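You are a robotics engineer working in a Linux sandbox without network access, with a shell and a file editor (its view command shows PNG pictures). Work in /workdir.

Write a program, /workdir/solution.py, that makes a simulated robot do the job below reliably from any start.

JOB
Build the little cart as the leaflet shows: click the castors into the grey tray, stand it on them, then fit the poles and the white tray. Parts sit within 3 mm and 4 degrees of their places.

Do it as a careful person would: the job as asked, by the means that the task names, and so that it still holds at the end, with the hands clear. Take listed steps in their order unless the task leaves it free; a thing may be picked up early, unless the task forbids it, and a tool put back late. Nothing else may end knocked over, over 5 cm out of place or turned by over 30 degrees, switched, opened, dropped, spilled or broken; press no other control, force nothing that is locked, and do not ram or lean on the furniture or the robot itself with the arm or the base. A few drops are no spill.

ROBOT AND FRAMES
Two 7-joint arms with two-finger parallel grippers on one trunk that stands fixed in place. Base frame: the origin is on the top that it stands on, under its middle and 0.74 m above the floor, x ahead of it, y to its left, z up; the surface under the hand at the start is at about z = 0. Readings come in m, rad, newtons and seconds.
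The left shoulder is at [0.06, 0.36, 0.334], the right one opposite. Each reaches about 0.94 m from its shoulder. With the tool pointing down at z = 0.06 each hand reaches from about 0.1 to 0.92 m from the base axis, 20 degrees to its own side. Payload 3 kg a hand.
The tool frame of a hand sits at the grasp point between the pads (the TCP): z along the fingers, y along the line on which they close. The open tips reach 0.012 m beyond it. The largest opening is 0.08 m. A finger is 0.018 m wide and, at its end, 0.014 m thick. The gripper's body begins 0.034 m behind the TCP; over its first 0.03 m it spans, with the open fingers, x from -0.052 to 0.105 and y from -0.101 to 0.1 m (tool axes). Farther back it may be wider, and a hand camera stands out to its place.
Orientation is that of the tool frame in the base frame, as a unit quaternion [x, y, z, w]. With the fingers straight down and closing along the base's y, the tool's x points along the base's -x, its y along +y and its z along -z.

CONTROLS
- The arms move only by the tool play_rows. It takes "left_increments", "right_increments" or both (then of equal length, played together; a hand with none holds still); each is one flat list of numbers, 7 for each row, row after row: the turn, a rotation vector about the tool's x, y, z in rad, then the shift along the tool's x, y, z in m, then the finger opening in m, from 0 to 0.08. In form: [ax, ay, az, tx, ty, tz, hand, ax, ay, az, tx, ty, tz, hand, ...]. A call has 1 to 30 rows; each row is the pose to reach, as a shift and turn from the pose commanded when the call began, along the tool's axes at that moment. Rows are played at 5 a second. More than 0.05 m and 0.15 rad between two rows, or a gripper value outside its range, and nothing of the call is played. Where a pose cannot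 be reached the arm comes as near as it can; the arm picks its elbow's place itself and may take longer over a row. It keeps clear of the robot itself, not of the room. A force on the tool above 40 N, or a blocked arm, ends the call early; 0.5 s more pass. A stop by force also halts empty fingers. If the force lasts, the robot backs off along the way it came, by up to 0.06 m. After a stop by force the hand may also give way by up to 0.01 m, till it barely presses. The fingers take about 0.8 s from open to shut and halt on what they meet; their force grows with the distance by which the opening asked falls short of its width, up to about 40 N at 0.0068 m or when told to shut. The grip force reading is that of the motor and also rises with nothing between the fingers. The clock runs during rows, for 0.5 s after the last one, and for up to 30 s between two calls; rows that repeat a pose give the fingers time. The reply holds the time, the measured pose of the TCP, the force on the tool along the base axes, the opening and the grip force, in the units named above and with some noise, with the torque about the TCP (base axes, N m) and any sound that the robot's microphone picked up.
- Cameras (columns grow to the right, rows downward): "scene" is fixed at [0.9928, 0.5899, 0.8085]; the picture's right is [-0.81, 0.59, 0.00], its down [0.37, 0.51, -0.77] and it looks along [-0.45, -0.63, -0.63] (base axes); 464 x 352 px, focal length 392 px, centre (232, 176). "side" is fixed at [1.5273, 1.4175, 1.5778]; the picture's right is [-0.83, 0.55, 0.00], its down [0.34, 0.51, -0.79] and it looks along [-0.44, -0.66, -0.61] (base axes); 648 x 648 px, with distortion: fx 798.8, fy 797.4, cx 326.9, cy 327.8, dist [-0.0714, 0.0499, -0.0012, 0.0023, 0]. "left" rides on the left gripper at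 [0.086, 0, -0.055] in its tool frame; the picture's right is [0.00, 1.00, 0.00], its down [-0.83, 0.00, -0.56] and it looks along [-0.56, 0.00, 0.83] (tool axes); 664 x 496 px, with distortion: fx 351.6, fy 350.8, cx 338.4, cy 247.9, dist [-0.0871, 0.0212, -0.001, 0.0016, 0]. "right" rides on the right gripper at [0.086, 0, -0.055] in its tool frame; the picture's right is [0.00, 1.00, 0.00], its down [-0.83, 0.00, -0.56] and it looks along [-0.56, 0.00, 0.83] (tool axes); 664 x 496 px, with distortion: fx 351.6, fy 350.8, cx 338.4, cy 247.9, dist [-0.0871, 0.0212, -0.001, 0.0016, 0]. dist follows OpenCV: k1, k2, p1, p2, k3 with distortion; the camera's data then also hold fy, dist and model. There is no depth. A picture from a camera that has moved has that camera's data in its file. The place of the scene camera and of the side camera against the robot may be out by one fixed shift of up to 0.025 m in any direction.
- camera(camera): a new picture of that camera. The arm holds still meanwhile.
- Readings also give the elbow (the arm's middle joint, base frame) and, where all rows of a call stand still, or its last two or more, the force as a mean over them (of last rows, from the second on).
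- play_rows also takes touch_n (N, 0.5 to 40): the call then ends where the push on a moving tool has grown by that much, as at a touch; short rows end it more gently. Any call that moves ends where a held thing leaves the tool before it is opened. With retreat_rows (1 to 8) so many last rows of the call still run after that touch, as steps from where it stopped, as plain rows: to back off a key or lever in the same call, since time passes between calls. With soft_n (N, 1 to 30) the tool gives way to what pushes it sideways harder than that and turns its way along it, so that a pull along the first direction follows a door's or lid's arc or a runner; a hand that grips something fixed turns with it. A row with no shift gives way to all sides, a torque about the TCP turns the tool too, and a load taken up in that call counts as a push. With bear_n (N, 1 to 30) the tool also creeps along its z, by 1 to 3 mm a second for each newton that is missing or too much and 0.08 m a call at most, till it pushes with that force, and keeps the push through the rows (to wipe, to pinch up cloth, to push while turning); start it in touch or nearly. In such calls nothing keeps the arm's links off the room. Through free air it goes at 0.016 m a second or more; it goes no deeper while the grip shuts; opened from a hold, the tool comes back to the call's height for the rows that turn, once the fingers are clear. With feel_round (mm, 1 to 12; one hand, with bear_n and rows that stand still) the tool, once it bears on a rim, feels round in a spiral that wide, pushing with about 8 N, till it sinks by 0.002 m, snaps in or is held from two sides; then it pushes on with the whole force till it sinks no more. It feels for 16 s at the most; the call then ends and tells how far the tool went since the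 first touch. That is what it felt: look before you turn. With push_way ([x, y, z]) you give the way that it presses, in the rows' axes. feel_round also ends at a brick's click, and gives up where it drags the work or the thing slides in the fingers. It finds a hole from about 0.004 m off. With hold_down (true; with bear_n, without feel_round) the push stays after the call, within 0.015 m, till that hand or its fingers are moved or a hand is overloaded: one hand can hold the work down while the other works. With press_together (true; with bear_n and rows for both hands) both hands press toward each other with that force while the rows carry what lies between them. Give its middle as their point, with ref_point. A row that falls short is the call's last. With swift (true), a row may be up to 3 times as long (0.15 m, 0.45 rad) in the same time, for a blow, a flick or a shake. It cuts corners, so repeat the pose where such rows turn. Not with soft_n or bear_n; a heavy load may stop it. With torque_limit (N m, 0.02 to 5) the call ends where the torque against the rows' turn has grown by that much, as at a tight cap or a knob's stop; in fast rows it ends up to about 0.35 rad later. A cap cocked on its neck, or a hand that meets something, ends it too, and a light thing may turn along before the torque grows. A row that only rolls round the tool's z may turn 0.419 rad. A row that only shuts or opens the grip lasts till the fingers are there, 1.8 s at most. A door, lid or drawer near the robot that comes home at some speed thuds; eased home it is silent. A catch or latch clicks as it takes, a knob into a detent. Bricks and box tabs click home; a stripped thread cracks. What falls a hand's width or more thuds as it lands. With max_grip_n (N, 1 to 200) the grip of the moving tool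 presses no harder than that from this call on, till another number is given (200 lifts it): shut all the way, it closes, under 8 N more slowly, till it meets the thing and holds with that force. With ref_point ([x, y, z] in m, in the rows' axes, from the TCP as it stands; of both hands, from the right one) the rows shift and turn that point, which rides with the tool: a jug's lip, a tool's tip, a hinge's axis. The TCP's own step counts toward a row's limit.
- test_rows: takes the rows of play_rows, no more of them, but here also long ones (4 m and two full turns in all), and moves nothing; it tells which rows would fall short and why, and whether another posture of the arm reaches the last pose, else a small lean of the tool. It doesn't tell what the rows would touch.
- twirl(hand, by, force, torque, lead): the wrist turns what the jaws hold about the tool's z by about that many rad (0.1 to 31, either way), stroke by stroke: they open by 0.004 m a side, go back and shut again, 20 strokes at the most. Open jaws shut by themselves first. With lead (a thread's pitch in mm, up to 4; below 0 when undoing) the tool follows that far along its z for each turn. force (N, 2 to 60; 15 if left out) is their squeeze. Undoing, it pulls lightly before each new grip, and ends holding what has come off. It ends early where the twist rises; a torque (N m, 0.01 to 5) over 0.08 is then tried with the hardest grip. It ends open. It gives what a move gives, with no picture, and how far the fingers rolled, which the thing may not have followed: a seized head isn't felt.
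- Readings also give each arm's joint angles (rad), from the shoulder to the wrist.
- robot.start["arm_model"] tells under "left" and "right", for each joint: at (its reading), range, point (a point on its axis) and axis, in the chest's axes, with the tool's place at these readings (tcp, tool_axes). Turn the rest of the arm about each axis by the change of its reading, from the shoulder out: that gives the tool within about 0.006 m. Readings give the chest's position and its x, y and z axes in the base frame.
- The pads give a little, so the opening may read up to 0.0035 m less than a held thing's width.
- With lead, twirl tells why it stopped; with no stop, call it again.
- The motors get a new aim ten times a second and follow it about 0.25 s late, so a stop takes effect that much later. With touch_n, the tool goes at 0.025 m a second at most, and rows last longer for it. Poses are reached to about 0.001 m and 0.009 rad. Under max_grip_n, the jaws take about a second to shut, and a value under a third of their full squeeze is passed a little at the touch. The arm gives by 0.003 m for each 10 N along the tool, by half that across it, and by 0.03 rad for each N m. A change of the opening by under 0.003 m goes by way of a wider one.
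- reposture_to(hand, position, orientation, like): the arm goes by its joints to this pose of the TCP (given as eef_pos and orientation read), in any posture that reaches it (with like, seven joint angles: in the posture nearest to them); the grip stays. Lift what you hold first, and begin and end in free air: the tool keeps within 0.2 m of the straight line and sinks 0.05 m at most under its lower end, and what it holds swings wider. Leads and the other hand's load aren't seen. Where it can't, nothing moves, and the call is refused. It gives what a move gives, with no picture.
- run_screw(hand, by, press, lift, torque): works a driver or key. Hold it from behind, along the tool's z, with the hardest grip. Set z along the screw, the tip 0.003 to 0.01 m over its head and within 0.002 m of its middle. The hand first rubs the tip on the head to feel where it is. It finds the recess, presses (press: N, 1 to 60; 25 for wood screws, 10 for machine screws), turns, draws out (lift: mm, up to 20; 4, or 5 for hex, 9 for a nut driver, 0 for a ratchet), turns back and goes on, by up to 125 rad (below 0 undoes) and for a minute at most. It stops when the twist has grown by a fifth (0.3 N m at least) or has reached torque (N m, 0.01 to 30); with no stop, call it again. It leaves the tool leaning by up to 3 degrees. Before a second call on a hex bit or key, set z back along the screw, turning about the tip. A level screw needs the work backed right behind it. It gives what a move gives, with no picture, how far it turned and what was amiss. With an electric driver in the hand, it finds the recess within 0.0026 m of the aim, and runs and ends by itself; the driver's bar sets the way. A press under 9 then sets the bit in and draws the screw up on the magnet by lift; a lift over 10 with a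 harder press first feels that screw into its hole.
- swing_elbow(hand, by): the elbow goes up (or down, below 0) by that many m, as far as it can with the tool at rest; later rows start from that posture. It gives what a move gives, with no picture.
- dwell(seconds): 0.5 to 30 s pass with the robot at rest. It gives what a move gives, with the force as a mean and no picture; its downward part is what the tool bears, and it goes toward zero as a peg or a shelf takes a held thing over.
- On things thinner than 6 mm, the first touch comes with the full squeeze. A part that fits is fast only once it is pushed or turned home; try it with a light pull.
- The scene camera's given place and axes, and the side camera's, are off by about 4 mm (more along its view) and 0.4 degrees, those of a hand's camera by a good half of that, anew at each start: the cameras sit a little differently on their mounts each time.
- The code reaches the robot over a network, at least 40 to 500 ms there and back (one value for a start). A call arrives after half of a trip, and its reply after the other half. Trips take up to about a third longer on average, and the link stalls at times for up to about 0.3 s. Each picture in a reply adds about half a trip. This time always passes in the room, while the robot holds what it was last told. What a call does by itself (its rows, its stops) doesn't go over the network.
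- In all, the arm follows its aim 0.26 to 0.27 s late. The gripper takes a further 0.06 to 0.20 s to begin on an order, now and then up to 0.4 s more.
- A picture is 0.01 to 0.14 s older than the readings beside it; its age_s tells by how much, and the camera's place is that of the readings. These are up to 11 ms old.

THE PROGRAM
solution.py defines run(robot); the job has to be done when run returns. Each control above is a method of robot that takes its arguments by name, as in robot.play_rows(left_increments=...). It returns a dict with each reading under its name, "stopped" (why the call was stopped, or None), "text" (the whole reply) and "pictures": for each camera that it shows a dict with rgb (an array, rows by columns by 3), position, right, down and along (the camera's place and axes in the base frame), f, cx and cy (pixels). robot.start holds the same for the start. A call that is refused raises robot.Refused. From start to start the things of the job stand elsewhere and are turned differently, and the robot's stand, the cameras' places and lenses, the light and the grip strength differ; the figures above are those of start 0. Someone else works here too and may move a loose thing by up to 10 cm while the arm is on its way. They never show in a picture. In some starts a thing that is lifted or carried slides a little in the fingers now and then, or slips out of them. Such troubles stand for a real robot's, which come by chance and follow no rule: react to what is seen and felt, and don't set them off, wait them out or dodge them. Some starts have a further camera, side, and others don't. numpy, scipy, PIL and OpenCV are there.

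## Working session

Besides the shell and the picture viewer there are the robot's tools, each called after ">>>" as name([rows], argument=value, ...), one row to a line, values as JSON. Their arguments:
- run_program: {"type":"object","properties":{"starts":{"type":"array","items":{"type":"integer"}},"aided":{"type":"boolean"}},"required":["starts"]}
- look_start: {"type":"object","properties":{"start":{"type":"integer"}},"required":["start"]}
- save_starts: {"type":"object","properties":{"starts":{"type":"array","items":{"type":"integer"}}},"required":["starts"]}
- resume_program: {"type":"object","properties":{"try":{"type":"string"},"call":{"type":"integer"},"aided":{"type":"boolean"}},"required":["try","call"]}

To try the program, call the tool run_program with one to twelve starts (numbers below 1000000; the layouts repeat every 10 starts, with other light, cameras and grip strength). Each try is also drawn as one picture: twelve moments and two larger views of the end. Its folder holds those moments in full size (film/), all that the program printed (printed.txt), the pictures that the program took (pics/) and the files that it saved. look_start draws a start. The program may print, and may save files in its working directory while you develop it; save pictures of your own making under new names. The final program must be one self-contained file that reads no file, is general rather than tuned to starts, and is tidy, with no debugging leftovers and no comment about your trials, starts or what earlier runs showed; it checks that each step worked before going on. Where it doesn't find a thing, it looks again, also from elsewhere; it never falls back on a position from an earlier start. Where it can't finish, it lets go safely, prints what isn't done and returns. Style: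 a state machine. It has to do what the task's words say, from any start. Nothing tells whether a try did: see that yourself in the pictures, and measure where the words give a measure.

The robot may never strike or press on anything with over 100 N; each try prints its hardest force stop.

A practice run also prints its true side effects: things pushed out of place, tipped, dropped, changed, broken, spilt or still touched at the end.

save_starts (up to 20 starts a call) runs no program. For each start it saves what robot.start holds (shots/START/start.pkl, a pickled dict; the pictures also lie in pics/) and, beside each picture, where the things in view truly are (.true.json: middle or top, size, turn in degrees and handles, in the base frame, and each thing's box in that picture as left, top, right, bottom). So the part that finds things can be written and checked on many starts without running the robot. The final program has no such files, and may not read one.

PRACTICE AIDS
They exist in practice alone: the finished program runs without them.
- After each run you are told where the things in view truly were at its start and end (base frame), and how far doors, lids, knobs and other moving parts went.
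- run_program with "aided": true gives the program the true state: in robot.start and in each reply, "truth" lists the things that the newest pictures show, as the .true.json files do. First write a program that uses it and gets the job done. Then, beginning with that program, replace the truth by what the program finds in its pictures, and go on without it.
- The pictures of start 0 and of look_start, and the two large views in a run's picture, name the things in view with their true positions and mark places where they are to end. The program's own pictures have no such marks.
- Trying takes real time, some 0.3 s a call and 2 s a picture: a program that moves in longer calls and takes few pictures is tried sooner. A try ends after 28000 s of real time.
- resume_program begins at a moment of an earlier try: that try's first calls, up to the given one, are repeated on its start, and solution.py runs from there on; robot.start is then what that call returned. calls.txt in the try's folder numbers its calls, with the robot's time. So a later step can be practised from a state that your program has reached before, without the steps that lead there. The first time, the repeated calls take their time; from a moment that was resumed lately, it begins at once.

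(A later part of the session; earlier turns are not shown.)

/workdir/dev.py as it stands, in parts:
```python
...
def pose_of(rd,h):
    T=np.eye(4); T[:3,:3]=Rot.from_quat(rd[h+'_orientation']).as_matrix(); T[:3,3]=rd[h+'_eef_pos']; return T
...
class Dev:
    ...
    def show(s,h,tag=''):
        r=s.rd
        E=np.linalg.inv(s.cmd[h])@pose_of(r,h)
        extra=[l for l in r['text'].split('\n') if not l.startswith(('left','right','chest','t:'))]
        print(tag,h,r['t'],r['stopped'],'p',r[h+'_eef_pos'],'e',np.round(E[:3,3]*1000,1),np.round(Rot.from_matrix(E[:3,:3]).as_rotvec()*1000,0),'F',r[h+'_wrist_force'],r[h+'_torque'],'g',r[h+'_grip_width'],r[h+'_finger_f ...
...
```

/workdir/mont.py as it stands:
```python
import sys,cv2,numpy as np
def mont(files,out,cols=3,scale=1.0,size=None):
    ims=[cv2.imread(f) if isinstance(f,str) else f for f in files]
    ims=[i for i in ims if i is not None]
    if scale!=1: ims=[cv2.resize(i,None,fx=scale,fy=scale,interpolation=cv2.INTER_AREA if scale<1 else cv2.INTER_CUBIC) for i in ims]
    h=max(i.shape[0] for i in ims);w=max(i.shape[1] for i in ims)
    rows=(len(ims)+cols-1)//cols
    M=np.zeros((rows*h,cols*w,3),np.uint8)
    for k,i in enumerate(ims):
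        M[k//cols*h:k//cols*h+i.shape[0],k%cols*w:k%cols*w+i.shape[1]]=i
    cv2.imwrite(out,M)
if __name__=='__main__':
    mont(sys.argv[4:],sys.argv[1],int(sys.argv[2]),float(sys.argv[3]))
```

View /workdir/v/a.png

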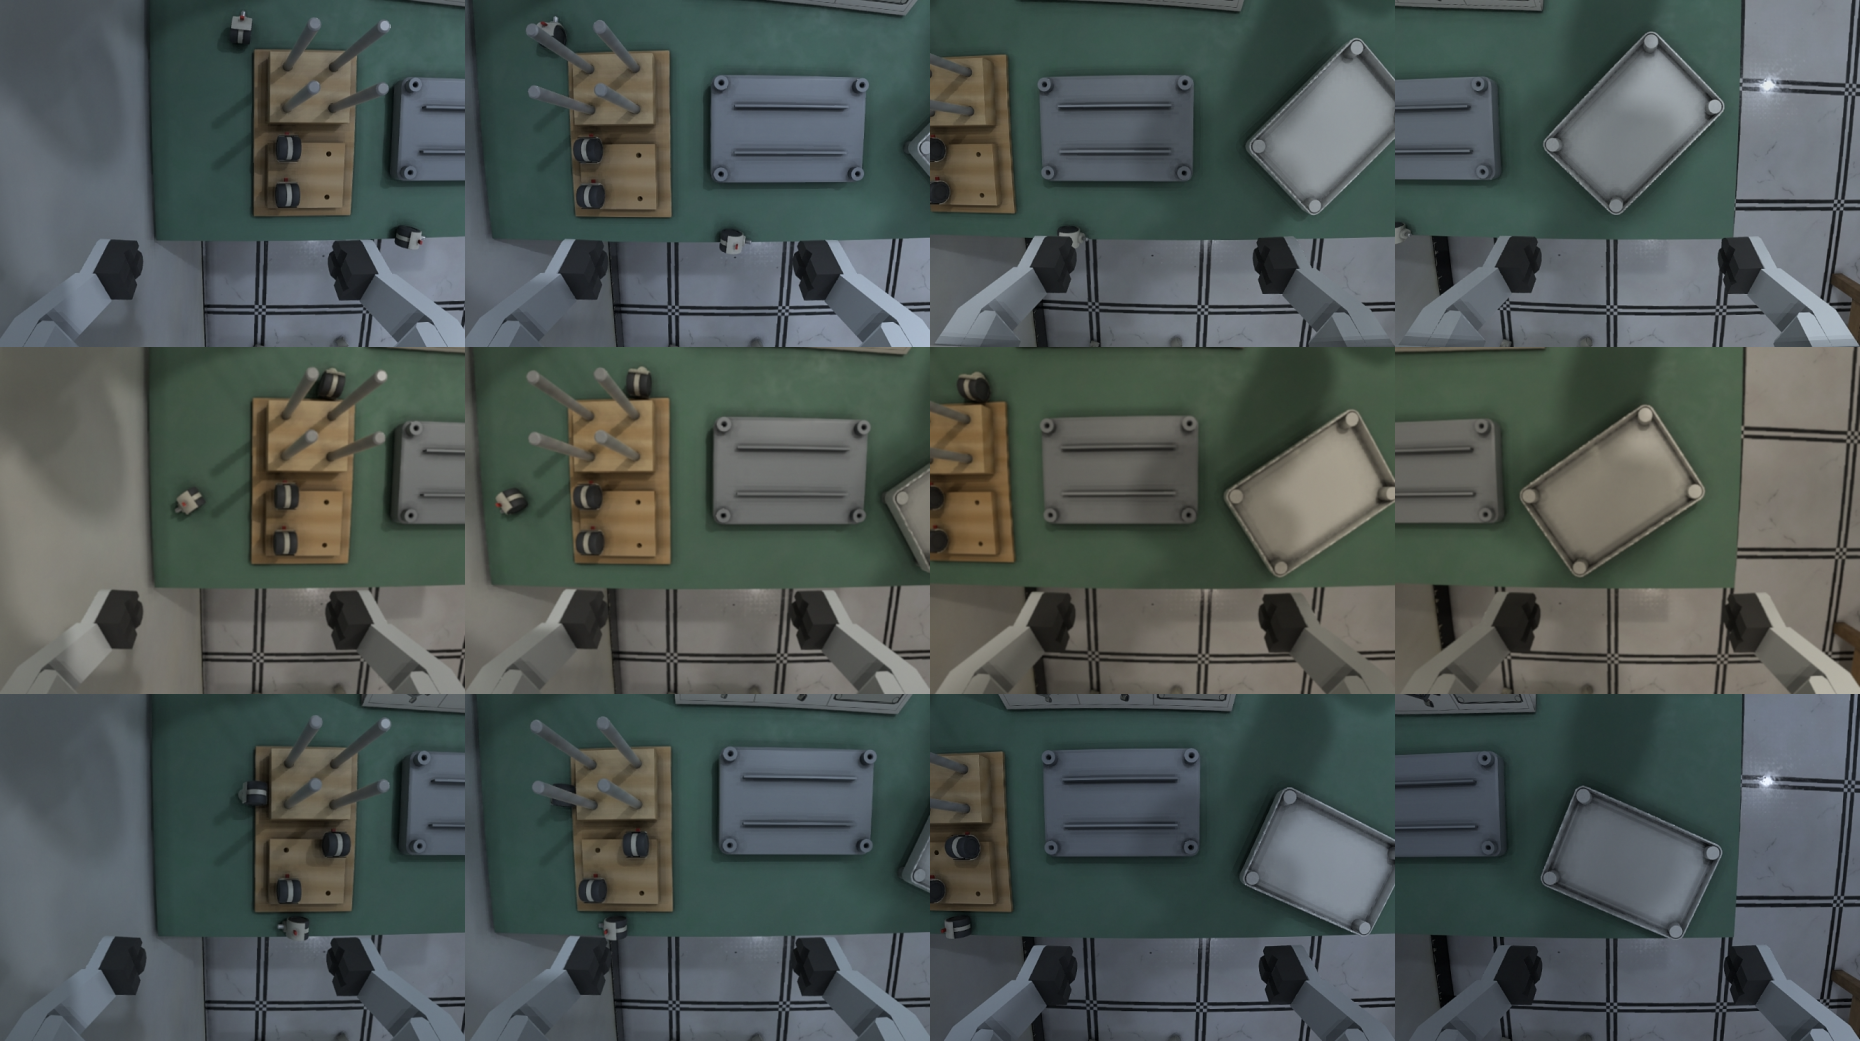

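View /workdir/v/b.png

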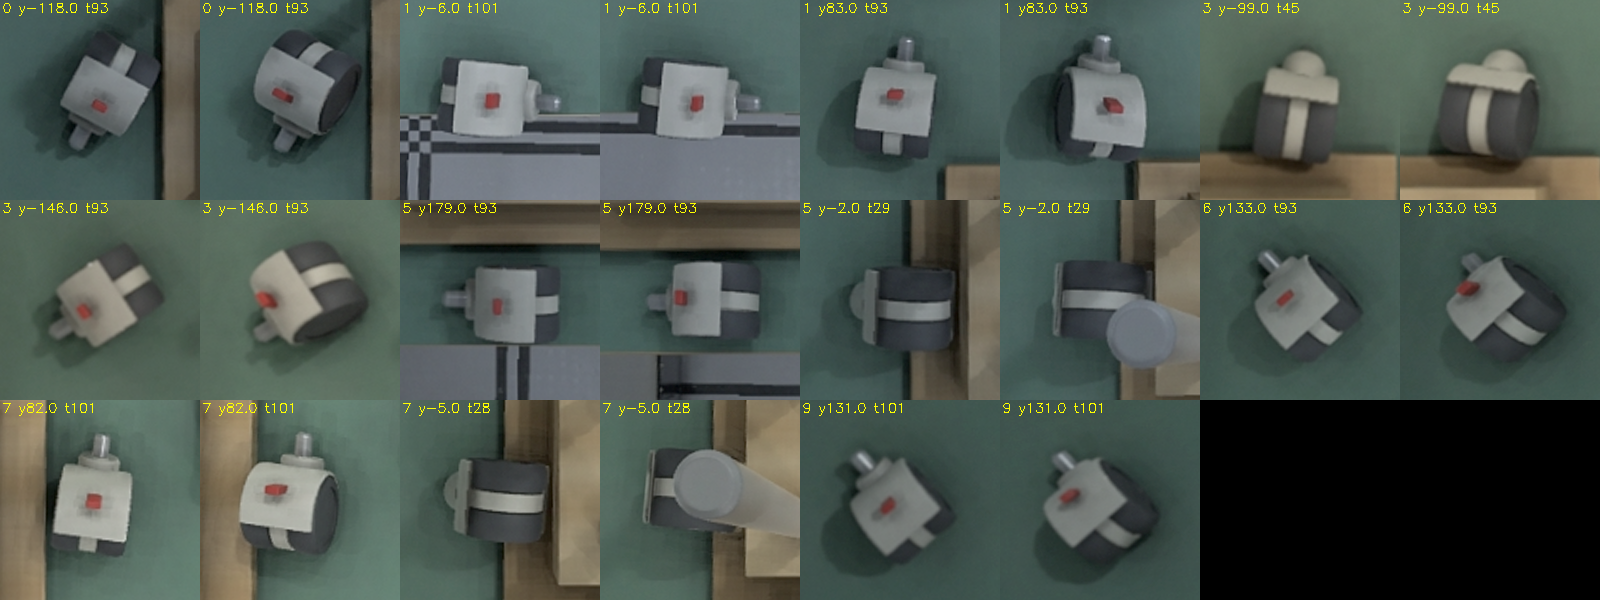

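```bash
mkdir -p /workdir/src && cd /workdir && cat > src/a_geometry.py <<'E'
"""Build the little cart: castors into the grey tray, turn it over, poles, white tray.

The parts are found by fitting models of them to the pictures of the hand cameras.  Moves
are planned against those models, and a state machine checks each step before the next.
Lengths are in metres and angles in degrees, unless a name or a docstring says otherwise.
"""
import itertools

import cv2
import numpy as np
from scipy.spatial.transform import Rotation

# ---------------------------------------------------------------------------- geometry

X, Y, Z = np.eye(3)
MM = 0.001
DOWN = np.diag([-1.0, 1.0, -1.0])


def unit(v):
    return np.asarray(v, float) / (np.linalg.norm(v, axis=-1, keepdims=True) + 1e-12)


def turn(axis, degrees):
    return cv2.Rodrigues(unit(axis) * np.radians(degrees))[0]


def pose(position=(0, 0, 0), rotation=None):
    result = np.eye(4)
    result[:3, 3] = position
    if rotation is not None:
        result[:3, :3] = rotation
    return result


def inverse(frame):
    return pose(-frame[:3, :3].T @ frame[:3, 3], frame[:3, :3].T)


def apply(frame, points):
    return np.asarray(points, float) @ frame[:3, :3].T + frame[:3, 3]


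def shifted(frame, shift):
    return pose(frame[:3, 3] + shift, frame[:3, :3])


def twist(values):
    """The pose given by a shift and a rotation vector (rad)."""
    return pose(values[:3], cv2.Rodrigues(np.array(values[3:6], float))[0])


def rotation_vector(rotation):
    return Rotation.from_matrix(rotation).as_rotvec()


def angle_between(a, b):
    return float(np.degrees(np.arccos(np.clip(unit(a) @ unit(b), -1, 1))))


def gap_between(a, b):
    """Distance and angle between two poses."""
    angle = np.linalg.norm(rotation_vector(a[:3, :3].T @ b[:3, :3]))
    return float(np.linalg.norm(a[:3, 3] - b[:3, 3])), float(np.degrees(angle))


def heading(vector):
    return float(np.degrees(np.arctan2(vector[1], vector[0])))


def wrapped(degrees, period=360.0):
    return (degrees + period / 2) % period - period / 2


def axes(z, x_hint=None):
    """The rotation whose z is given and whose x lies nearest to the hint."""
    z = unit(z)
    if x_hint is None:
        x_hint = X if abs(z[0]) < 0.9 else Y
    y = unit(np.cross(z, x_hint))
    return np.column_stack([np.cross(y, z), y, z])


def tool(position, yaw=0.0, pitch=0.0):
    """A tool pose: fingers down, pitched about their closing line, turned about the vertical."""
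    return pose(position, turn(Z, yaw) @ turn(Y, pitch) @ DOWN)


class Solid:
    """A box, or a rod along its own z, for lines of sight and for clearances."""

    def __init__(self, frame, half, is_rod=False):
        self.frame, self.half, self.is_rod = frame, np.array(half, float), is_rod

    def moved(self, frame):
        return Solid(frame @ self.frame, self.half, self.is_rod)

    def distance(self, points):
        local = np.abs((points - self.frame[:3, 3]) @ self.frame[:3, :3])
        if self.is_rod:
            over = np.stack([np.hypot(local[..., 0], local[..., 1]), local[..., 2]], -1) - self.half[1:]
        else:
            over = local - self.half
        return np.linalg.norm(np.maximum(over, 0), axis=-1) + np.minimum(over.max(-1), 0)

    def hides(self, eye, points, grown=0.0):
        """Which of the points lie behind this solid, seen from the eye."""
        half = np.maximum(self.half + grown, 1e-5)
        start = (eye - self.frame[:3, 3]) @ self.frame[:3, :3]
        ray = (points - eye) @ self.frame[:3, :3] + 1e-12
        a, b = (-half - start) / ray, (half - start) / ray
        enter, leave = np.minimum(a, b), np.maximum(a, b)
        if not self.is_rod:
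            enter, leave = enter.max(-1), leave.min(-1)
            return (enter < leave) & (enter < 1) & (leave > 0)
        square = (ray[..., :2] ** 2).sum(-1)
        middle = -(ray[..., :2] * start[..., :2]).sum(-1) / square
        spread = middle ** 2 - ((start[..., :2] ** 2).sum(-1) - half[0] ** 2) / square
        root = np.sqrt(np.maximum(spread, 0))
        enter, leave = np.maximum(enter[..., 2], middle - root), np.minimum(leave[..., 2], middle + root)
        return (spread > 0) & (enter < leave) & (enter < 1) & (leave > 0)

    def skin(self, spacing):
        """Points that cover the surface, and their outward normals."""
        def spread(half):
            return np.linspace(-half, half, int(np.ceil(2 * half / spacing)) + 1)

        points, normals = [], []
        if self.is_rod:
            radius, half = self.half[1:]
            for r, heights, on_end in [(radius, spread(half), False)] + [
                    (r, (-half, half), True) for r in np.arange(radius - spacing / 2, 0, -spacing)]:
                around = np.linspace(0, 2 * np.pi, max(4, int(2 * np.pi * r / spacing)), endpoint=False)
                for a, z in itertools.product(around, heights):
                    points.append([r * np.cos(a), r * np.sin(a), z])
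                    normals.append(Z * np.sign(z) if on_end else [np.cos(a), np.sin(a), 0])
        else:
            for k, side in itertools.product(range(3), (-1, 1)):
                ranges = [[side * h] if i == k else spread(h) for i, h in enumerate(self.half)]
                face = list(itertools.product(*ranges))
                points += face
                normals += [side * np.eye(3)[k]] * len(face)
        return apply(self.frame, points), np.array(normals) @ self.frame[:3, :3].T


def box(xs, ys, zs):
    """A box from its ranges in mm."""
    ranges = np.array([xs, ys, zs], float) * MM
    return Solid(pose(ranges.mean(1)), np.abs(ranges[:, 1] - ranges[:, 0]) / 2)


def rod(a, b, radius):
    """A rod from its ends and radius in mm."""
    a, b = np.array(a, float) * MM, np.array(b, float) * MM
    return Solid(pose((a + b) / 2, axes(b - a)), [radius * MM, radius * MM, np.linalg.norm(b - a) / 2], True)


def hidden(solids, eye, points, grown=0.0):
    result = np.zeros(points.shape[:-1], bool)
    for solid in solids:
        result |= solid.hides(eye, points, grown)
    return result


E
cat > src/b_models.py <<'E'
# ------------------------------------------------------------------------------ models
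# An edge is a set of rows: point, tangent, outward direction, and whether the outward side
# is the brighter (1), the darker (-1) or either (0).  Shapes are written in mm.

def ring(centre, axis, radius, shade=0, arc=(0, 360), spacing=2.0, x_hint=None):
    count = max(3, int(np.radians(arc[1] - arc[0]) * radius / spacing))
    a = np.radians(arc[0] + (np.arange(count) + 0.5) / count * (arc[1] - arc[0]))
    frame = axes(axis, x_hint)
    outward = np.column_stack([np.cos(a), np.sin(a), 0 * a]) @ frame.T
    points = (np.array(centre) + radius * outward) * MM
    return np.column_stack([points, np.cross(frame[:, 2], outward), outward, np.full(count, shade)])


def line(a, b, outward, shade=0, spacing=6.0):
    a, b = np.array(a, float), np.array(b, float)
    count = max(2, int(np.linalg.norm(b - a) / spacing))
    points = (a + ((np.arange(count) + 0.5) / count)[:, None] * (b - a)) * MM
    return np.column_stack([points, np.tile(np.r_[unit(b - a), unit(outward), shade], (count, 1))])


def outline(xs, ys, z, corner=0.0, shade=0, spacing=6.0):
    """A level rectangle with rounded corners."""
    edges = []
    for x, side in zip(xs, (-X, X)):
        edges.append(line((x, ys[0] + corner, z), (x, ys[1] - corner, z), side, shade, spacing))
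    for y, side in zip(ys, (-Y, Y)):
        edges.append(line((xs[0] + corner, y, z), (xs[1] - corner, y, z), side, shade, spacing))
    if corner:
        for (i, j), start in zip(((1, 1), (0, 1), (0, 0), (1, 0)), range(0, 360, 90)):
            centre = (xs[i] + corner * (1 - 2 * i), ys[j] + corner * (1 - 2 * j), z)
            edges.append(ring(centre, Z, corner, shade, (start, start + 90), spacing / 2))
    return np.vstack(edges)


class Model:
    """The solids of a thing, its fixed edges, and the rods whose flanks show as edges."""

    def __init__(self, solids, edges, flanks=(), spacing=2.0, screens=None):
        self.solids, self.edges, self.flanks, self.spacing = solids, np.vstack(edges), flanks, spacing
        self.screens = solids if screens is None else screens

    def at(self, frame):
        return [solid.moved(frame) for solid in self.solids]

    def seen_from(self, eye):
        """The edges that show from a point given in the model's own frame."""
        edges = [self.edges]
        for solid in self.flanks:
            centre, axis, (radius, half) = solid.frame[:3, 3], solid.frame[:3, 2], solid.half[1:]
            toward = (eye - centre) - ((eye - centre) @ axis) * axis
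            cosine = radius / (np.linalg.norm(toward) + 1e-9)
            for side in (-1, 1) if cosine < 0.9 else ():
                outward = cosine * unit(toward) + side * np.sqrt(1 - cosine ** 2) * np.cross(axis, unit(toward))
                ends = [(centre + radius * outward + end * half * axis) / MM for end in (-1, 1)]
                edges.append(line(*ends, outward, 0, self.spacing))
        edges = np.vstack(edges)
        return edges[~hidden(self.screens, eye, edges[:, :3], -0.3 * MM)]


# A tray: origin in the middle of its rim's top, z out of the open side, x along its length.
CORNERS = [(-124, -79), (124, -79), (124, 79), (-124, 79)]
TRAY_HEIGHT = 0.042
TRAY_FLOOR = -0.026
TRAY_BELLY = -0.030
WHITE_HEIGHT = 0.041
RIB_Y = 0.040
WALL_Y = 0.093


def tray_solids(height, floor, belly):
    solids = [box((-136, 136), (-91, 91), (belly, floor))]
    for side in (-1, 1):
        solids += [box((-126, 126), (91 * side, 95 * side), (belly, 0)),
                   box((136 * side, 140 * side), (-81, 81), (belly, 0)),
                   box((-100, 100), (38 * side, 42 * side), (-height, belly))]
    return solids + [rod((x, y, -height), (x, y, 0), 12) for x, y in CORNERS]


def rim_edges():
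    return [outline((-140, 140), (-95, 95), 0, 16), outline((-137, 137), (-92, 92), 0, 13, 1)]


GREY_SOLIDS = tray_solids(42, -26, -30)
GREY_BELLY_UP = Model(GREY_SOLIDS, [ring((x, y, -42), Z, 12, -1) for x, y in CORNERS]
                      + [ring((x, y, -40.5), Z, 4.3, 1, spacing=1.2) for x, y in CORNERS]
                      + [outline((-100, 100), (y - 2, y + 2), -42, 0, -1) for y in (-40, 40)]
                      + [outline((-140, 140), (-95, 95), z, 16) for z in (0, -30)])
GREY_UPRIGHT = Model(GREY_SOLIDS, rim_edges() + [ring((x, y, 0), Z, 12, -1) for x, y in CORNERS]
                     + [ring((x, y, 0), Z, 9.5, 1) for x, y in CORNERS])
WHITE_UPRIGHT = Model(tray_solids(41, -21, -24), rim_edges() + [ring((x, y, 0), Z, 12, -1) for x, y in CORNERS])

# The parts board: origin under its middle, x from the poles' block to the castors' block.
BOARD_CASTOR_HOLES = [(x, y, 24) for x in (115, 35) for y in (40, -40)]
BOARD_POLE_HOLES = [(x, y, 39) for x in (-45, -115) for y in (40, -40)]
BOARD_BLOCKS = [((-155, 155), (-95, 95), 9), ((15, 135), (-70, 70), 24), ((-140, -20), (-70, 70), 39)]
BOARD = Model([box(xs, ys, (0, z)) for xs, ys, z in BOARD_BLOCKS],
              [outline(xs, ys, z) for xs, ys, z in BOARD_BLOCKS]
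              + [ring(hole, Z, 4.6, 1, spacing=1.5) for hole in BOARD_CASTOR_HOLES])

# A castor: origin in the middle of the axle, z along the stem, x toward the stem's side.
WHEEL_RADIUS = 0.020
WHEEL_WIDTH = 0.036
TRAIL = 0.010
SHOULDER = 0.027
STEM_TIP = 0.039
WHEELS = [rod((0, 4.5 * side, 0), (0, 18 * side, 0), 20) for side in (-1, 1)]
DISC = rod((0, -4.5, 0), (0, 4.5, 0), 19)
HOOD = rod((0, -18, 0), (0, 18, 0), 22)
HOOD_LIP = -5.5
NECK = rod((10, 0, 10), (10, 0, 27), 10)
STEM = rod((10, 0, 27), (10, 0, 39), 3.9)
TAB = box((-30, -16), (-4, 4), (11.3, 15))

# A pole: origin in its middle, z along it.
POLE_LENGTH = 0.180
POLE_RADIUS = 0.008
POLE = Model([rod((0, 0, -90), (0, 0, 90), 8)], [ring((0, 0, z), Z, 7.6, spacing=1.5) for z in (-89.6, 89.6)],
             [rod((0, 0, -88), (0, 0, 88), 8)], spacing=4.0)


def finger_solids(opening):
    """The two fingers in the tool's frame."""
    inner = opening / 2 / MM
    solids = []
    for side in (-1, 1):
        solids.append(box((-9, 9), (side * inner, side * (inner + 14)), (-8, 12)))
        shank = pose(np.array([0, side * (inner + 16), -19]) * MM, turn(X, 26 * side))
        solids.append(Solid(shank, np.array([10.5, 4.5, 15]) * MM))
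        solids.append(box((-11, 11), (side * (inner + 11), side * (inner + 27)), (-36, -24)))
    return solids


CAMERA_AT = np.array([0.086, 0.0, -0.055])
CAMERA_LOOKS = unit([-0.56, 0.0, 0.83])
HAND_SOLIDS = [box((-21, 21), (-101, 101), (-70, -34)), box((-29, 29), (-101, 101), (-108, -70)),
               box((-53, -21), (-19, 19), (-79, -41)), rod((25, 0, -95), (88, 0, -70), 6),
               Solid(pose(np.array([93, 0, -65]) * MM, turn(Y, -34)), np.array([13, 17, 13]) * MM),
               box((-38, 38), (-94, 0), (-150, -110)), box((-6, 6), (0, 104), (-130, -108)),
               rod((0, 0, -108), (0, 0, -260), 46)]


E
cat > src/c_pictures.py <<'E'
# ---------------------------------------------------------------------------- pictures

class Lens:
    """What is learnt about one hand camera: how it sits on its mount, and its colours."""

    def __init__(self):
        self.correction = np.eye(4)
        self.grey = None
        self.table = None


class Picture:
    """One picture of a hand camera, with the tool's pose and the fingers that show in it."""

    def __init__(self, data, lens, tool_pose, opening):
        self.lens, self.tool = lens, tool_pose
        self.rgb = data["rgb"].astype(np.float32)
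        left, _, right = np.linalg.svd(np.column_stack([data["right"], data["down"], data["along"]]))
        self.given = pose(data["position"], left @ right)
        self.focal = np.array([data["f"], data.get("fy", data["f"])], float)
        self.centre = np.array([data["cx"], data["cy"]], float) - 0.5
        self.dist = np.array(data.get("dist", np.zeros(5)), float)
        self.size = np.array(self.rgb.shape[1::-1])
        self.fingers = [solid.moved(tool_pose) for solid in finger_solids(opening)]
        self.smooth = cv2.GaussianBlur(self.rgb, (0, 0), 0.7)
        self.maps = None

    @property
    def frame(self):
        return self.given @ self.lens.correction

    @property
    def eye(self):
        return self.frame[:3, 3]

    def pixels(self, local):
        """Where points given in the camera's own frame show."""
        depth = np.maximum(local[..., 2], 1e-3)
        x, y = np.clip(local[..., 0] / depth, -2, 2), np.clip(local[..., 1] / depth, -2, 2)
        k1, k2, p1, p2, k3 = self.dist
        r2 = x * x + y * y
        radial = 1 + r2 * (k1 + r2 * (k2 + r2 * k3))
        bent = np.stack([x * radial + 2 * p1 * x * y + p2 * (r2 + 2 * x * x),
                         y * radial + p1 * (r2 + 2 * y * y) + 2 * p2 * x * y], -1)
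        return np.where((local[..., 2] > 0.01)[..., None], bent * self.focal + self.centre, -1e3)

    def project(self, points):
        return self.pixels(apply(inverse(self.frame), points))

    def inside(self, pixels, margin=3):
        return ((pixels > margin) & (pixels < self.size - 1 - margin)).all(-1)

    def shows(self, points, screens=()):
        """Which points are in the picture and behind neither the fingers nor the given solids."""
        return (self.inside(self.project(points)) & ~hidden(self.fingers, self.eye, points, 2 * MM)
                & ~hidden(screens, self.eye, points, -0.5 * MM))

    @staticmethod
    def read(image, pixels):
        flat = pixels.reshape(-1, 2).astype(np.float32)
        count = len(flat)
        flat = np.vstack([flat, np.zeros((256 - count % 256, 2), np.float32)]).reshape(-1, 256, 2)
        values = cv2.remap(image, flat, None, cv2.INTER_LINEAR, borderMode=cv2.BORDER_REPLICATE)
        return values.reshape(-1, *image.shape[2:])[:count].reshape(pixels.shape[:-1] + image.shape[2:])

    def step_across(self, pixels, normals, shades, reach):
        """Look along the normals for the step in colour that best matches each edge point.

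        Returns how far out it lies, in pixels, and how strong it is.
        """
        offsets = np.arange(-np.ceil(2.5 * reach) - 1.5, np.ceil(2.5 * reach) + 1.6, 0.5)
        spots = pixels[:, None] + offsets[:, None] * normals[:, None]
        along = normals[:, None, ::-1] * (1, -1)
        colours = sum(self.read(self.smooth, spots + k * along) for k in (-1, 0, 1)) / 3
        change = colours[:, 2:] - colours[:, :-2]
        level = colours.mean((1, 2))[:, None] + 25
        bright = change.mean(-1)
        tint = np.linalg.norm(change - bright[..., None], axis=-1)
        wanted = np.where(shades[:, None] * bright >= 0, np.abs(bright), 0)
        strength = np.hypot(wanted, 1.5 * tint) / level
        before, middle, after = strength[:, :-2], strength[:, 1:-1], strength[:, 2:]
        places = offsets[2:-2]
        merit = np.where((middle >= before) & (middle > after), np.sqrt(middle), 0)
        best = (merit * np.exp(-0.5 * (places / reach) ** 2)).argmax(1)
        rows = np.arange(len(pixels))
        before, middle, after = before[rows, best], middle[rows, best], after[rows, best]
        fine = np.clip(0.25 * (before - after) / np.minimum(before - 2 * middle + after, -1e-6), -0.25, 0.25)
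        return places[best] + fine, middle * (merit[rows, best] > 0)


class Sighting:
    """The edges of a model matched to one picture."""

    def __init__(self, picture, model, to_camera, reach, screens=()):
        self.picture = picture
        edges = model.seen_from(inverse(to_camera)[:3, 3])
        edges = edges[picture.shows(apply(picture.frame @ to_camera, edges[:, :3]), screens)]
        self.points = edges[:, :3]
        pixels = self.project(to_camera)
        tangents, outward = (picture.pixels(apply(to_camera, self.points + 0.1 * MM * edges[:, k:k + 3])) - pixels
                             for k in (3, 6))
        normals = unit(tangents)[:, ::-1] * (1, -1)
        self.normals = normals * np.where((normals * outward).sum(1) < 0, -1, 1)[:, None]
        self.offsets, self.strengths = picture.step_across(pixels, self.normals, edges[:, 9], reach)
        self.targets = (pixels * self.normals).sum(1) + self.offsets
        self.weights = np.clip(self.strengths / 0.05, 0, 1)

    def project(self, to_camera):
        return self.picture.pixels(apply(to_camera, self.points))

    def misses(self, to_camera):
        return (self.project(to_camera) * self.normals).sum(1) - self.targets

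    def agreeing(self):
        return (np.abs(self.offsets) < 1.0) * np.clip(self.strengths / 0.03, 0, 1)


def adjust(views, to_camera, sigmas, reaches, screens=()):
    """Find the values that lay the models' edges on those of the pictures.

    views lists (picture, model); to_camera(values, k) is the model's pose in the camera of
    view k; sigmas is the spread expected of each value, and reaches how far, in pixels, an
    edge is looked for in each round.  Returns the values and the sightings at them.
    """
    sigmas = np.array(sigmas, float)
    values = np.zeros(len(sigmas))
    nudges = np.eye(len(sigmas)) * 1e-5

    def sight(reach):
        return [Sighting(picture, model, to_camera(values, k), reach, screens)
                for k, (picture, model) in enumerate(views)]

    for reach in reaches:
        sightings = sight(reach)

        def misses(at):
            return np.concatenate([s.misses(to_camera(at, k)) for k, s in enumerate(sightings)])

        miss = misses(values)
        slopes = np.column_stack([(misses(values + nudge) - miss) / 1e-5 for nudge in nudges])
        trust = np.concatenate([s.weights for s in sightings]) * 0.25
        step = np.zeros(len(sigmas))
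        for _ in range(5):
            weights = trust / (1 + ((miss + slopes @ step) / (0.5 * reach)) ** 2) ** 2
            weighted = slopes.T * weights
            step = -np.linalg.solve(weighted @ slopes + np.diag(sigmas ** -2), weighted @ miss + values / sigmas ** 2)
        values = values + step
    return values, sight(1.0)


def support(sightings):
    """The share of the edge points in view that lie on an edge of the picture."""
    agreeing = np.concatenate([s.agreeing() for s in sightings])
    return float(agreeing.sum() / max(len(agreeing), 40))


FLAT = (0.02, 0.02, 0.0003, 0.001, 0.001, 0.1)
FREE = (0.02, 0.02, 0.02, 0.2, 0.2, 0.2)
ROUGH = (5, 5, 3, 3, 2, 2, 1.2, 1.2)
FINE = (2, 2, 1.2, 1.2, 1.0, 1.0)


def fit(model, guess, pictures, sigmas=FREE, reaches=ROUGH, screens=()):
    """The pose near the guess at which the model matches the pictures, and its support."""
    starts = [inverse(picture.frame) @ guess for picture in pictures]
    values, sightings = adjust([(picture, model) for picture in pictures], lambda v, k: starts[k] @ twist(v),
                               sigmas, reaches, screens)
    return guess @ twist(values), support(sightings)


def calibrate(lens, pictures, model, guess):
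    """Correct the camera's seat on its mount from views of one tray from several sides."""
    starts = [inverse(picture.given) @ guess for picture in pictures]
    before = inverse(lens.correction)
    values, sightings = adjust([(picture, model) for picture in pictures],
                               lambda v, k: twist(v[:6]) @ before @ starts[k] @ twist(v[6:]),
                               (0.003,) * 3 + (0.005,) * 3 + FLAT, (6, 5, 4) + ROUGH[2:] + (1.0, 1.0))
    lens.correction = inverse(twist(values[:6]) @ before)
    return guess @ twist(values[6:]), support(sightings)


E
cat > build.sh <<'E'
cd /workdir && cat src/*.py > cart.py
E
cat > off.py <<'E'
import pickle,time,os
os.system('sh /workdir/build.sh')
from cart import *
import cart, dev
from mont import mont
def load(path,lenses=None):
    log=pickle.load(open(path if path.endswith('.pkl') else f'/workdir/runs/{path}/log.pkl','rb'))
    lenses=lenses or {'left':Lens(),'right':Lens()}
    out=[]
    for l in log:
        h=l['cam']
        if h not in lenses: continue
        p=Picture(l['pic'],lenses[h],dev.pose_of(l['rd'],h),l['rd'][h+'_grip_width']); p.tag=l['tag']; p.hand=h; p.truth=l['truth']; p.rd=l['rd']; p.data=l['pic']; out.append(p)
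    return out,lenses
def truths(pics,name):
    out=[]
    for p in pics:
        for t in p.truth or []:
            if name in t['name'] and t['centre'] not in [a['centre'] for a in out]: out.append(t)
    return out
def draw(p,items,scale=2,crop=None,gain=1.0,screens=()):
    """items: (model, frame)"""
    im=np.clip(255*(p.rgb[...,::-1]*gain/255)**0.8,0,255).astype(np.uint8)
    im=cv2.resize(im,None,fx=scale,fy=scale,interpolation=cv2.INTER_CUBIC); allp=[]
    for m,T in items:
        tc=inverse(p.frame)@T; s=Sighting(p,m,tc,1.0,screens); px=s.project(tc); ok=s.agreeing()>0.5
        for q,o in zip(px,ok):
            cv2.circle(im,tuple(int(round(v)) for v in (q+0.5)*scale-0.5),1,(0,255,0) if o else (0,0,255),-1)
        allp.append(px)
    if crop is not None:
        if np.isscalar(crop):
            a=np.vstack(allp); c=(a.min(0)+a.max(0))/2 if len(a) else p.size/2; crop=(c[0],c[1],crop)
        im=cv2.getRectSubPix(im,(int(2*crop[2]*scale),int(2*crop[2]*scale)),(float(int(crop[0]*scale)),float(int(crop[1]*scale))))
    return im
def desc(T): return f"{np.round(T[:3,3]*1000,2)} yaw {heading(T[:3,0]):.2f} z {np.round(T[:3,2],3)}"
E
cat > t1.py <<'E'
from off import *
for s in range(10):
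    pics,L=load(f'008_start{s}')
    g=truths(pics,'grey')[0]; w=truths(pics,'white')[0]
    G=pose([*g['centre'][:2],0],turn(Z,g['yaw'])@turn(X,180)); W=pose([*w['centre'][:2],0.041],turn(Z,w['yaw']))
    t=time.time()
    R=[p for p in pics if p.hand=='right' and p.tag=='calib']; Lp=[p for p in pics if p.hand=='left' and p.tag=='calib']
    G2,sg=calibrate(L['right'],R,GREY_BELLY_UP,G); W2,sw=calibrate(L['left'],Lp,WHITE_UPRIGHT,W)
    print(s,round(time.time()-t,1),'G',np.round((G2-G)[:3,3]*1000,2),round(wrapped(heading(G2[:3,0])-g['yaw']),2),round(sg,2),'W',np.round((W2-W)[:3,3]*1000,2),round(wrapped(heading(W2[:3,0])-w['yaw']),2),round(sw,2),[np.round(np.r_[L[h].correction[:3,3],rotation_vector(L[h].correction[:3,:3])]*1000,1) for h in L])
    print('    each R',[np.round((fit(GREY_BELLY_UP,G2,[p],FLAT,FINE)[0]-G2)[:2,3]*1000,2).tolist() for p in R],'L on grey',[np.round((fit(GREY_BELLY_UP,G2,[p],FLAT,FINE)[0]-G2)[:2,3]*1000,2).tolist() for p in pics[:1]])
    if s==1:
        B=pose([0.51,-0.403,0]); c=[p for p in pics if p.tag=='castor']
        mont([draw(R[1],[(GREY_BELLY_UP,G2)],3,(450,150,130)),draw(R[3],[(GREY_BELLY_UP,G2)],3,(200,200,130)),draw(Lp[0],[(WHITE_UPRIGHT,W2)],3,(220,200,130)),draw(pics[2],[(BOARD,B)],3,(440,190,130))],'v/a.png',2)
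E
python3 t1.py
```

```text
0 1.7 G [-0.86  0.37 -0.26] -0.36 0.95 W [-0.65  0.24 -0.11] 0.66 0.86 [array([ 0.2,  1.1,  3. ,  1. , -1.9,  0.8]), array([-0.3,  1.1, -1. , -0.2, -2.6, -0.1])]
    each R [[0.2, 0.13], [-0.29, -0.05], [0.06, -0.02], [0.05, -0.04], [-0.06, 0.02]] L on grey [[0.1, -0.29]]
1 1.5 G [ 1.13  0.02 -0.27] -0.09 0.94 W [ 1.15  0.54 -0.25] -0.44 0.89 [array([ 1.5,  2.9, -4.9, -0.8, -1.1, -1.9]), array([ 0.7,  2.1,  0.9, -0.2,  0. ,  1.3])]
    each R [[0.15, -0.03], [-0.14, 0.07], [-0.01, -0.2], [0.17, -0.13], [-0.19, 0.05]] L on grey [[0.08, -0.84]]
2 1.3 G [-0.16 -0.28 -0.23] 0.41 0.93 W [ 0.7   0.04 -0.03] 0.34 0.88 [array([-0.4,  0.1,  2.1, -0.3,  1.7, -0.5]), array([-2.6,  0.9, -2.6,  0.9, -2.1, -0.8])]
    each R [[0.09, -0.09], [-0.12, 0.08], [-0.06, -0.03], [0.09, -0.03], [-0.06, 0.06]] L on grey [[0.83, -0.21]]
3 1.6 G [ 0.19  0.25 -0.25] -0.11 0.93 W [-0.44  0.66 -0.13] 0.06 0.79 [array([-0.6,  0.1, -0.6, -0. ,  0.4, -2.3]), array([ 1. ,  0.4, -1. ,  5. ,  0.8,  1.8])]
    each R [[0.08, 0.16], [-0.11, -0.15], [0.02, 0.04], [0.13, -0.12], [-0.11, 0.12]] L on grey [[0.48, 0.25]]
4 1.5 G [ 0.28  0.16 -0.21] -0.55 0.93 W [-0.42  0.43 -0.16] 0.36 0.82 [array([-0.4,  0.6, -3.5,  1. ,  2.8,  1. ]), array([ 0.1, -1.4, -0.5,  3.1, -1.3,  0.9])]
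    each R [[0.09, 0.07], [-0.08, -0.06], [-0.05, -0.02], [0.15, -0.1], [-0.09, 0.14]] L on grey [[0.19, -0.32]]
5 1.6 G [-0.67  0.63 -0.15] 0.05 0.94 W [-0.48  0.01 -0.14] 0.53 0.91 [array([-0. , -2.7, -1.9,  2.3,  0.7,  0.7]), array([-0.1,  0.3, -1.8,  4. , -1.1, -0.9])]
    each R [[0.06, -0.15], [-0.09, 0.01], [-0.09, 0.24], [0.13, -0.11], [0.02, 0.07]] L on grey [[-0.17, -0.92]]
6 1.5 G [-0.04 -0.53 -0.17] 0.04 0.95 W [ 0.26  0.12 -0.08] 0.09 0.88 [array([-0.6, -1.5,  1.4,  1.3, -4.1, -0.7]), array([ 0.3,  2.3, -2.1,  1.6,  0.8,  1.2])]
    each R [[0.03, -0.15], [-0.04, -0.02], [-0.12, 0.12], [0.2, -0.09], [-0.06, 0.07]] L on grey [[0.21, 0.13]]
7 1.4 G [-0.23 -0.07 -0.21] -0.17 0.94 W [-0.93  0.57 -0.15] 0.0 0.88 [array([-0. ,  1.6, -5.6, -2.2, -0.6, -0.7]), array([ 2.2,  2.4, -0.8, -0.9,  2.8, -1.3])]
    each R [[0.07, 0.06], [-0.14, -0.04], [0.05, 0.05], [0.08, -0.27], [-0.07, 0.1]] L on grey [[-0.1, -0.09]]
8 1.6 G [-0.58  0.47 -0.12] -0.27 0.93 W [-0.44  0.99 -0.17] -0.02 0.85 [array([-1. ,  0.4, -3. ,  1.2,  0.6, -2.8]), array([-1.9,  3. , -7.1,  1.5,  0.8, -0.7])]
    each R [[-0.1, 0.06], [0.02, -0.03], [0.05, 0.04], [0.11, -0.17], [-0.08, 0.08]] L on grey [[0.3, 0.44]]
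9 1.6 G [ 0.78 -0.21 -0.25] 0.14 0.93 W [ 0.64 -0.16 -0.18] -0.08 0.84 [array([ 0.4,  0.5, -2.9,  4.2,  1.2, -2.2]), array([ 3.4,  2.3, -3.9,  0.9,  4.4, -1.3])]
    each R [[-0.01, -0.1], [-0.06, 0.19], [0.13, 0.02], [0.12, -0.1], [-0.18, -0.04]] L on grey [[0.35, -0.64]]
```

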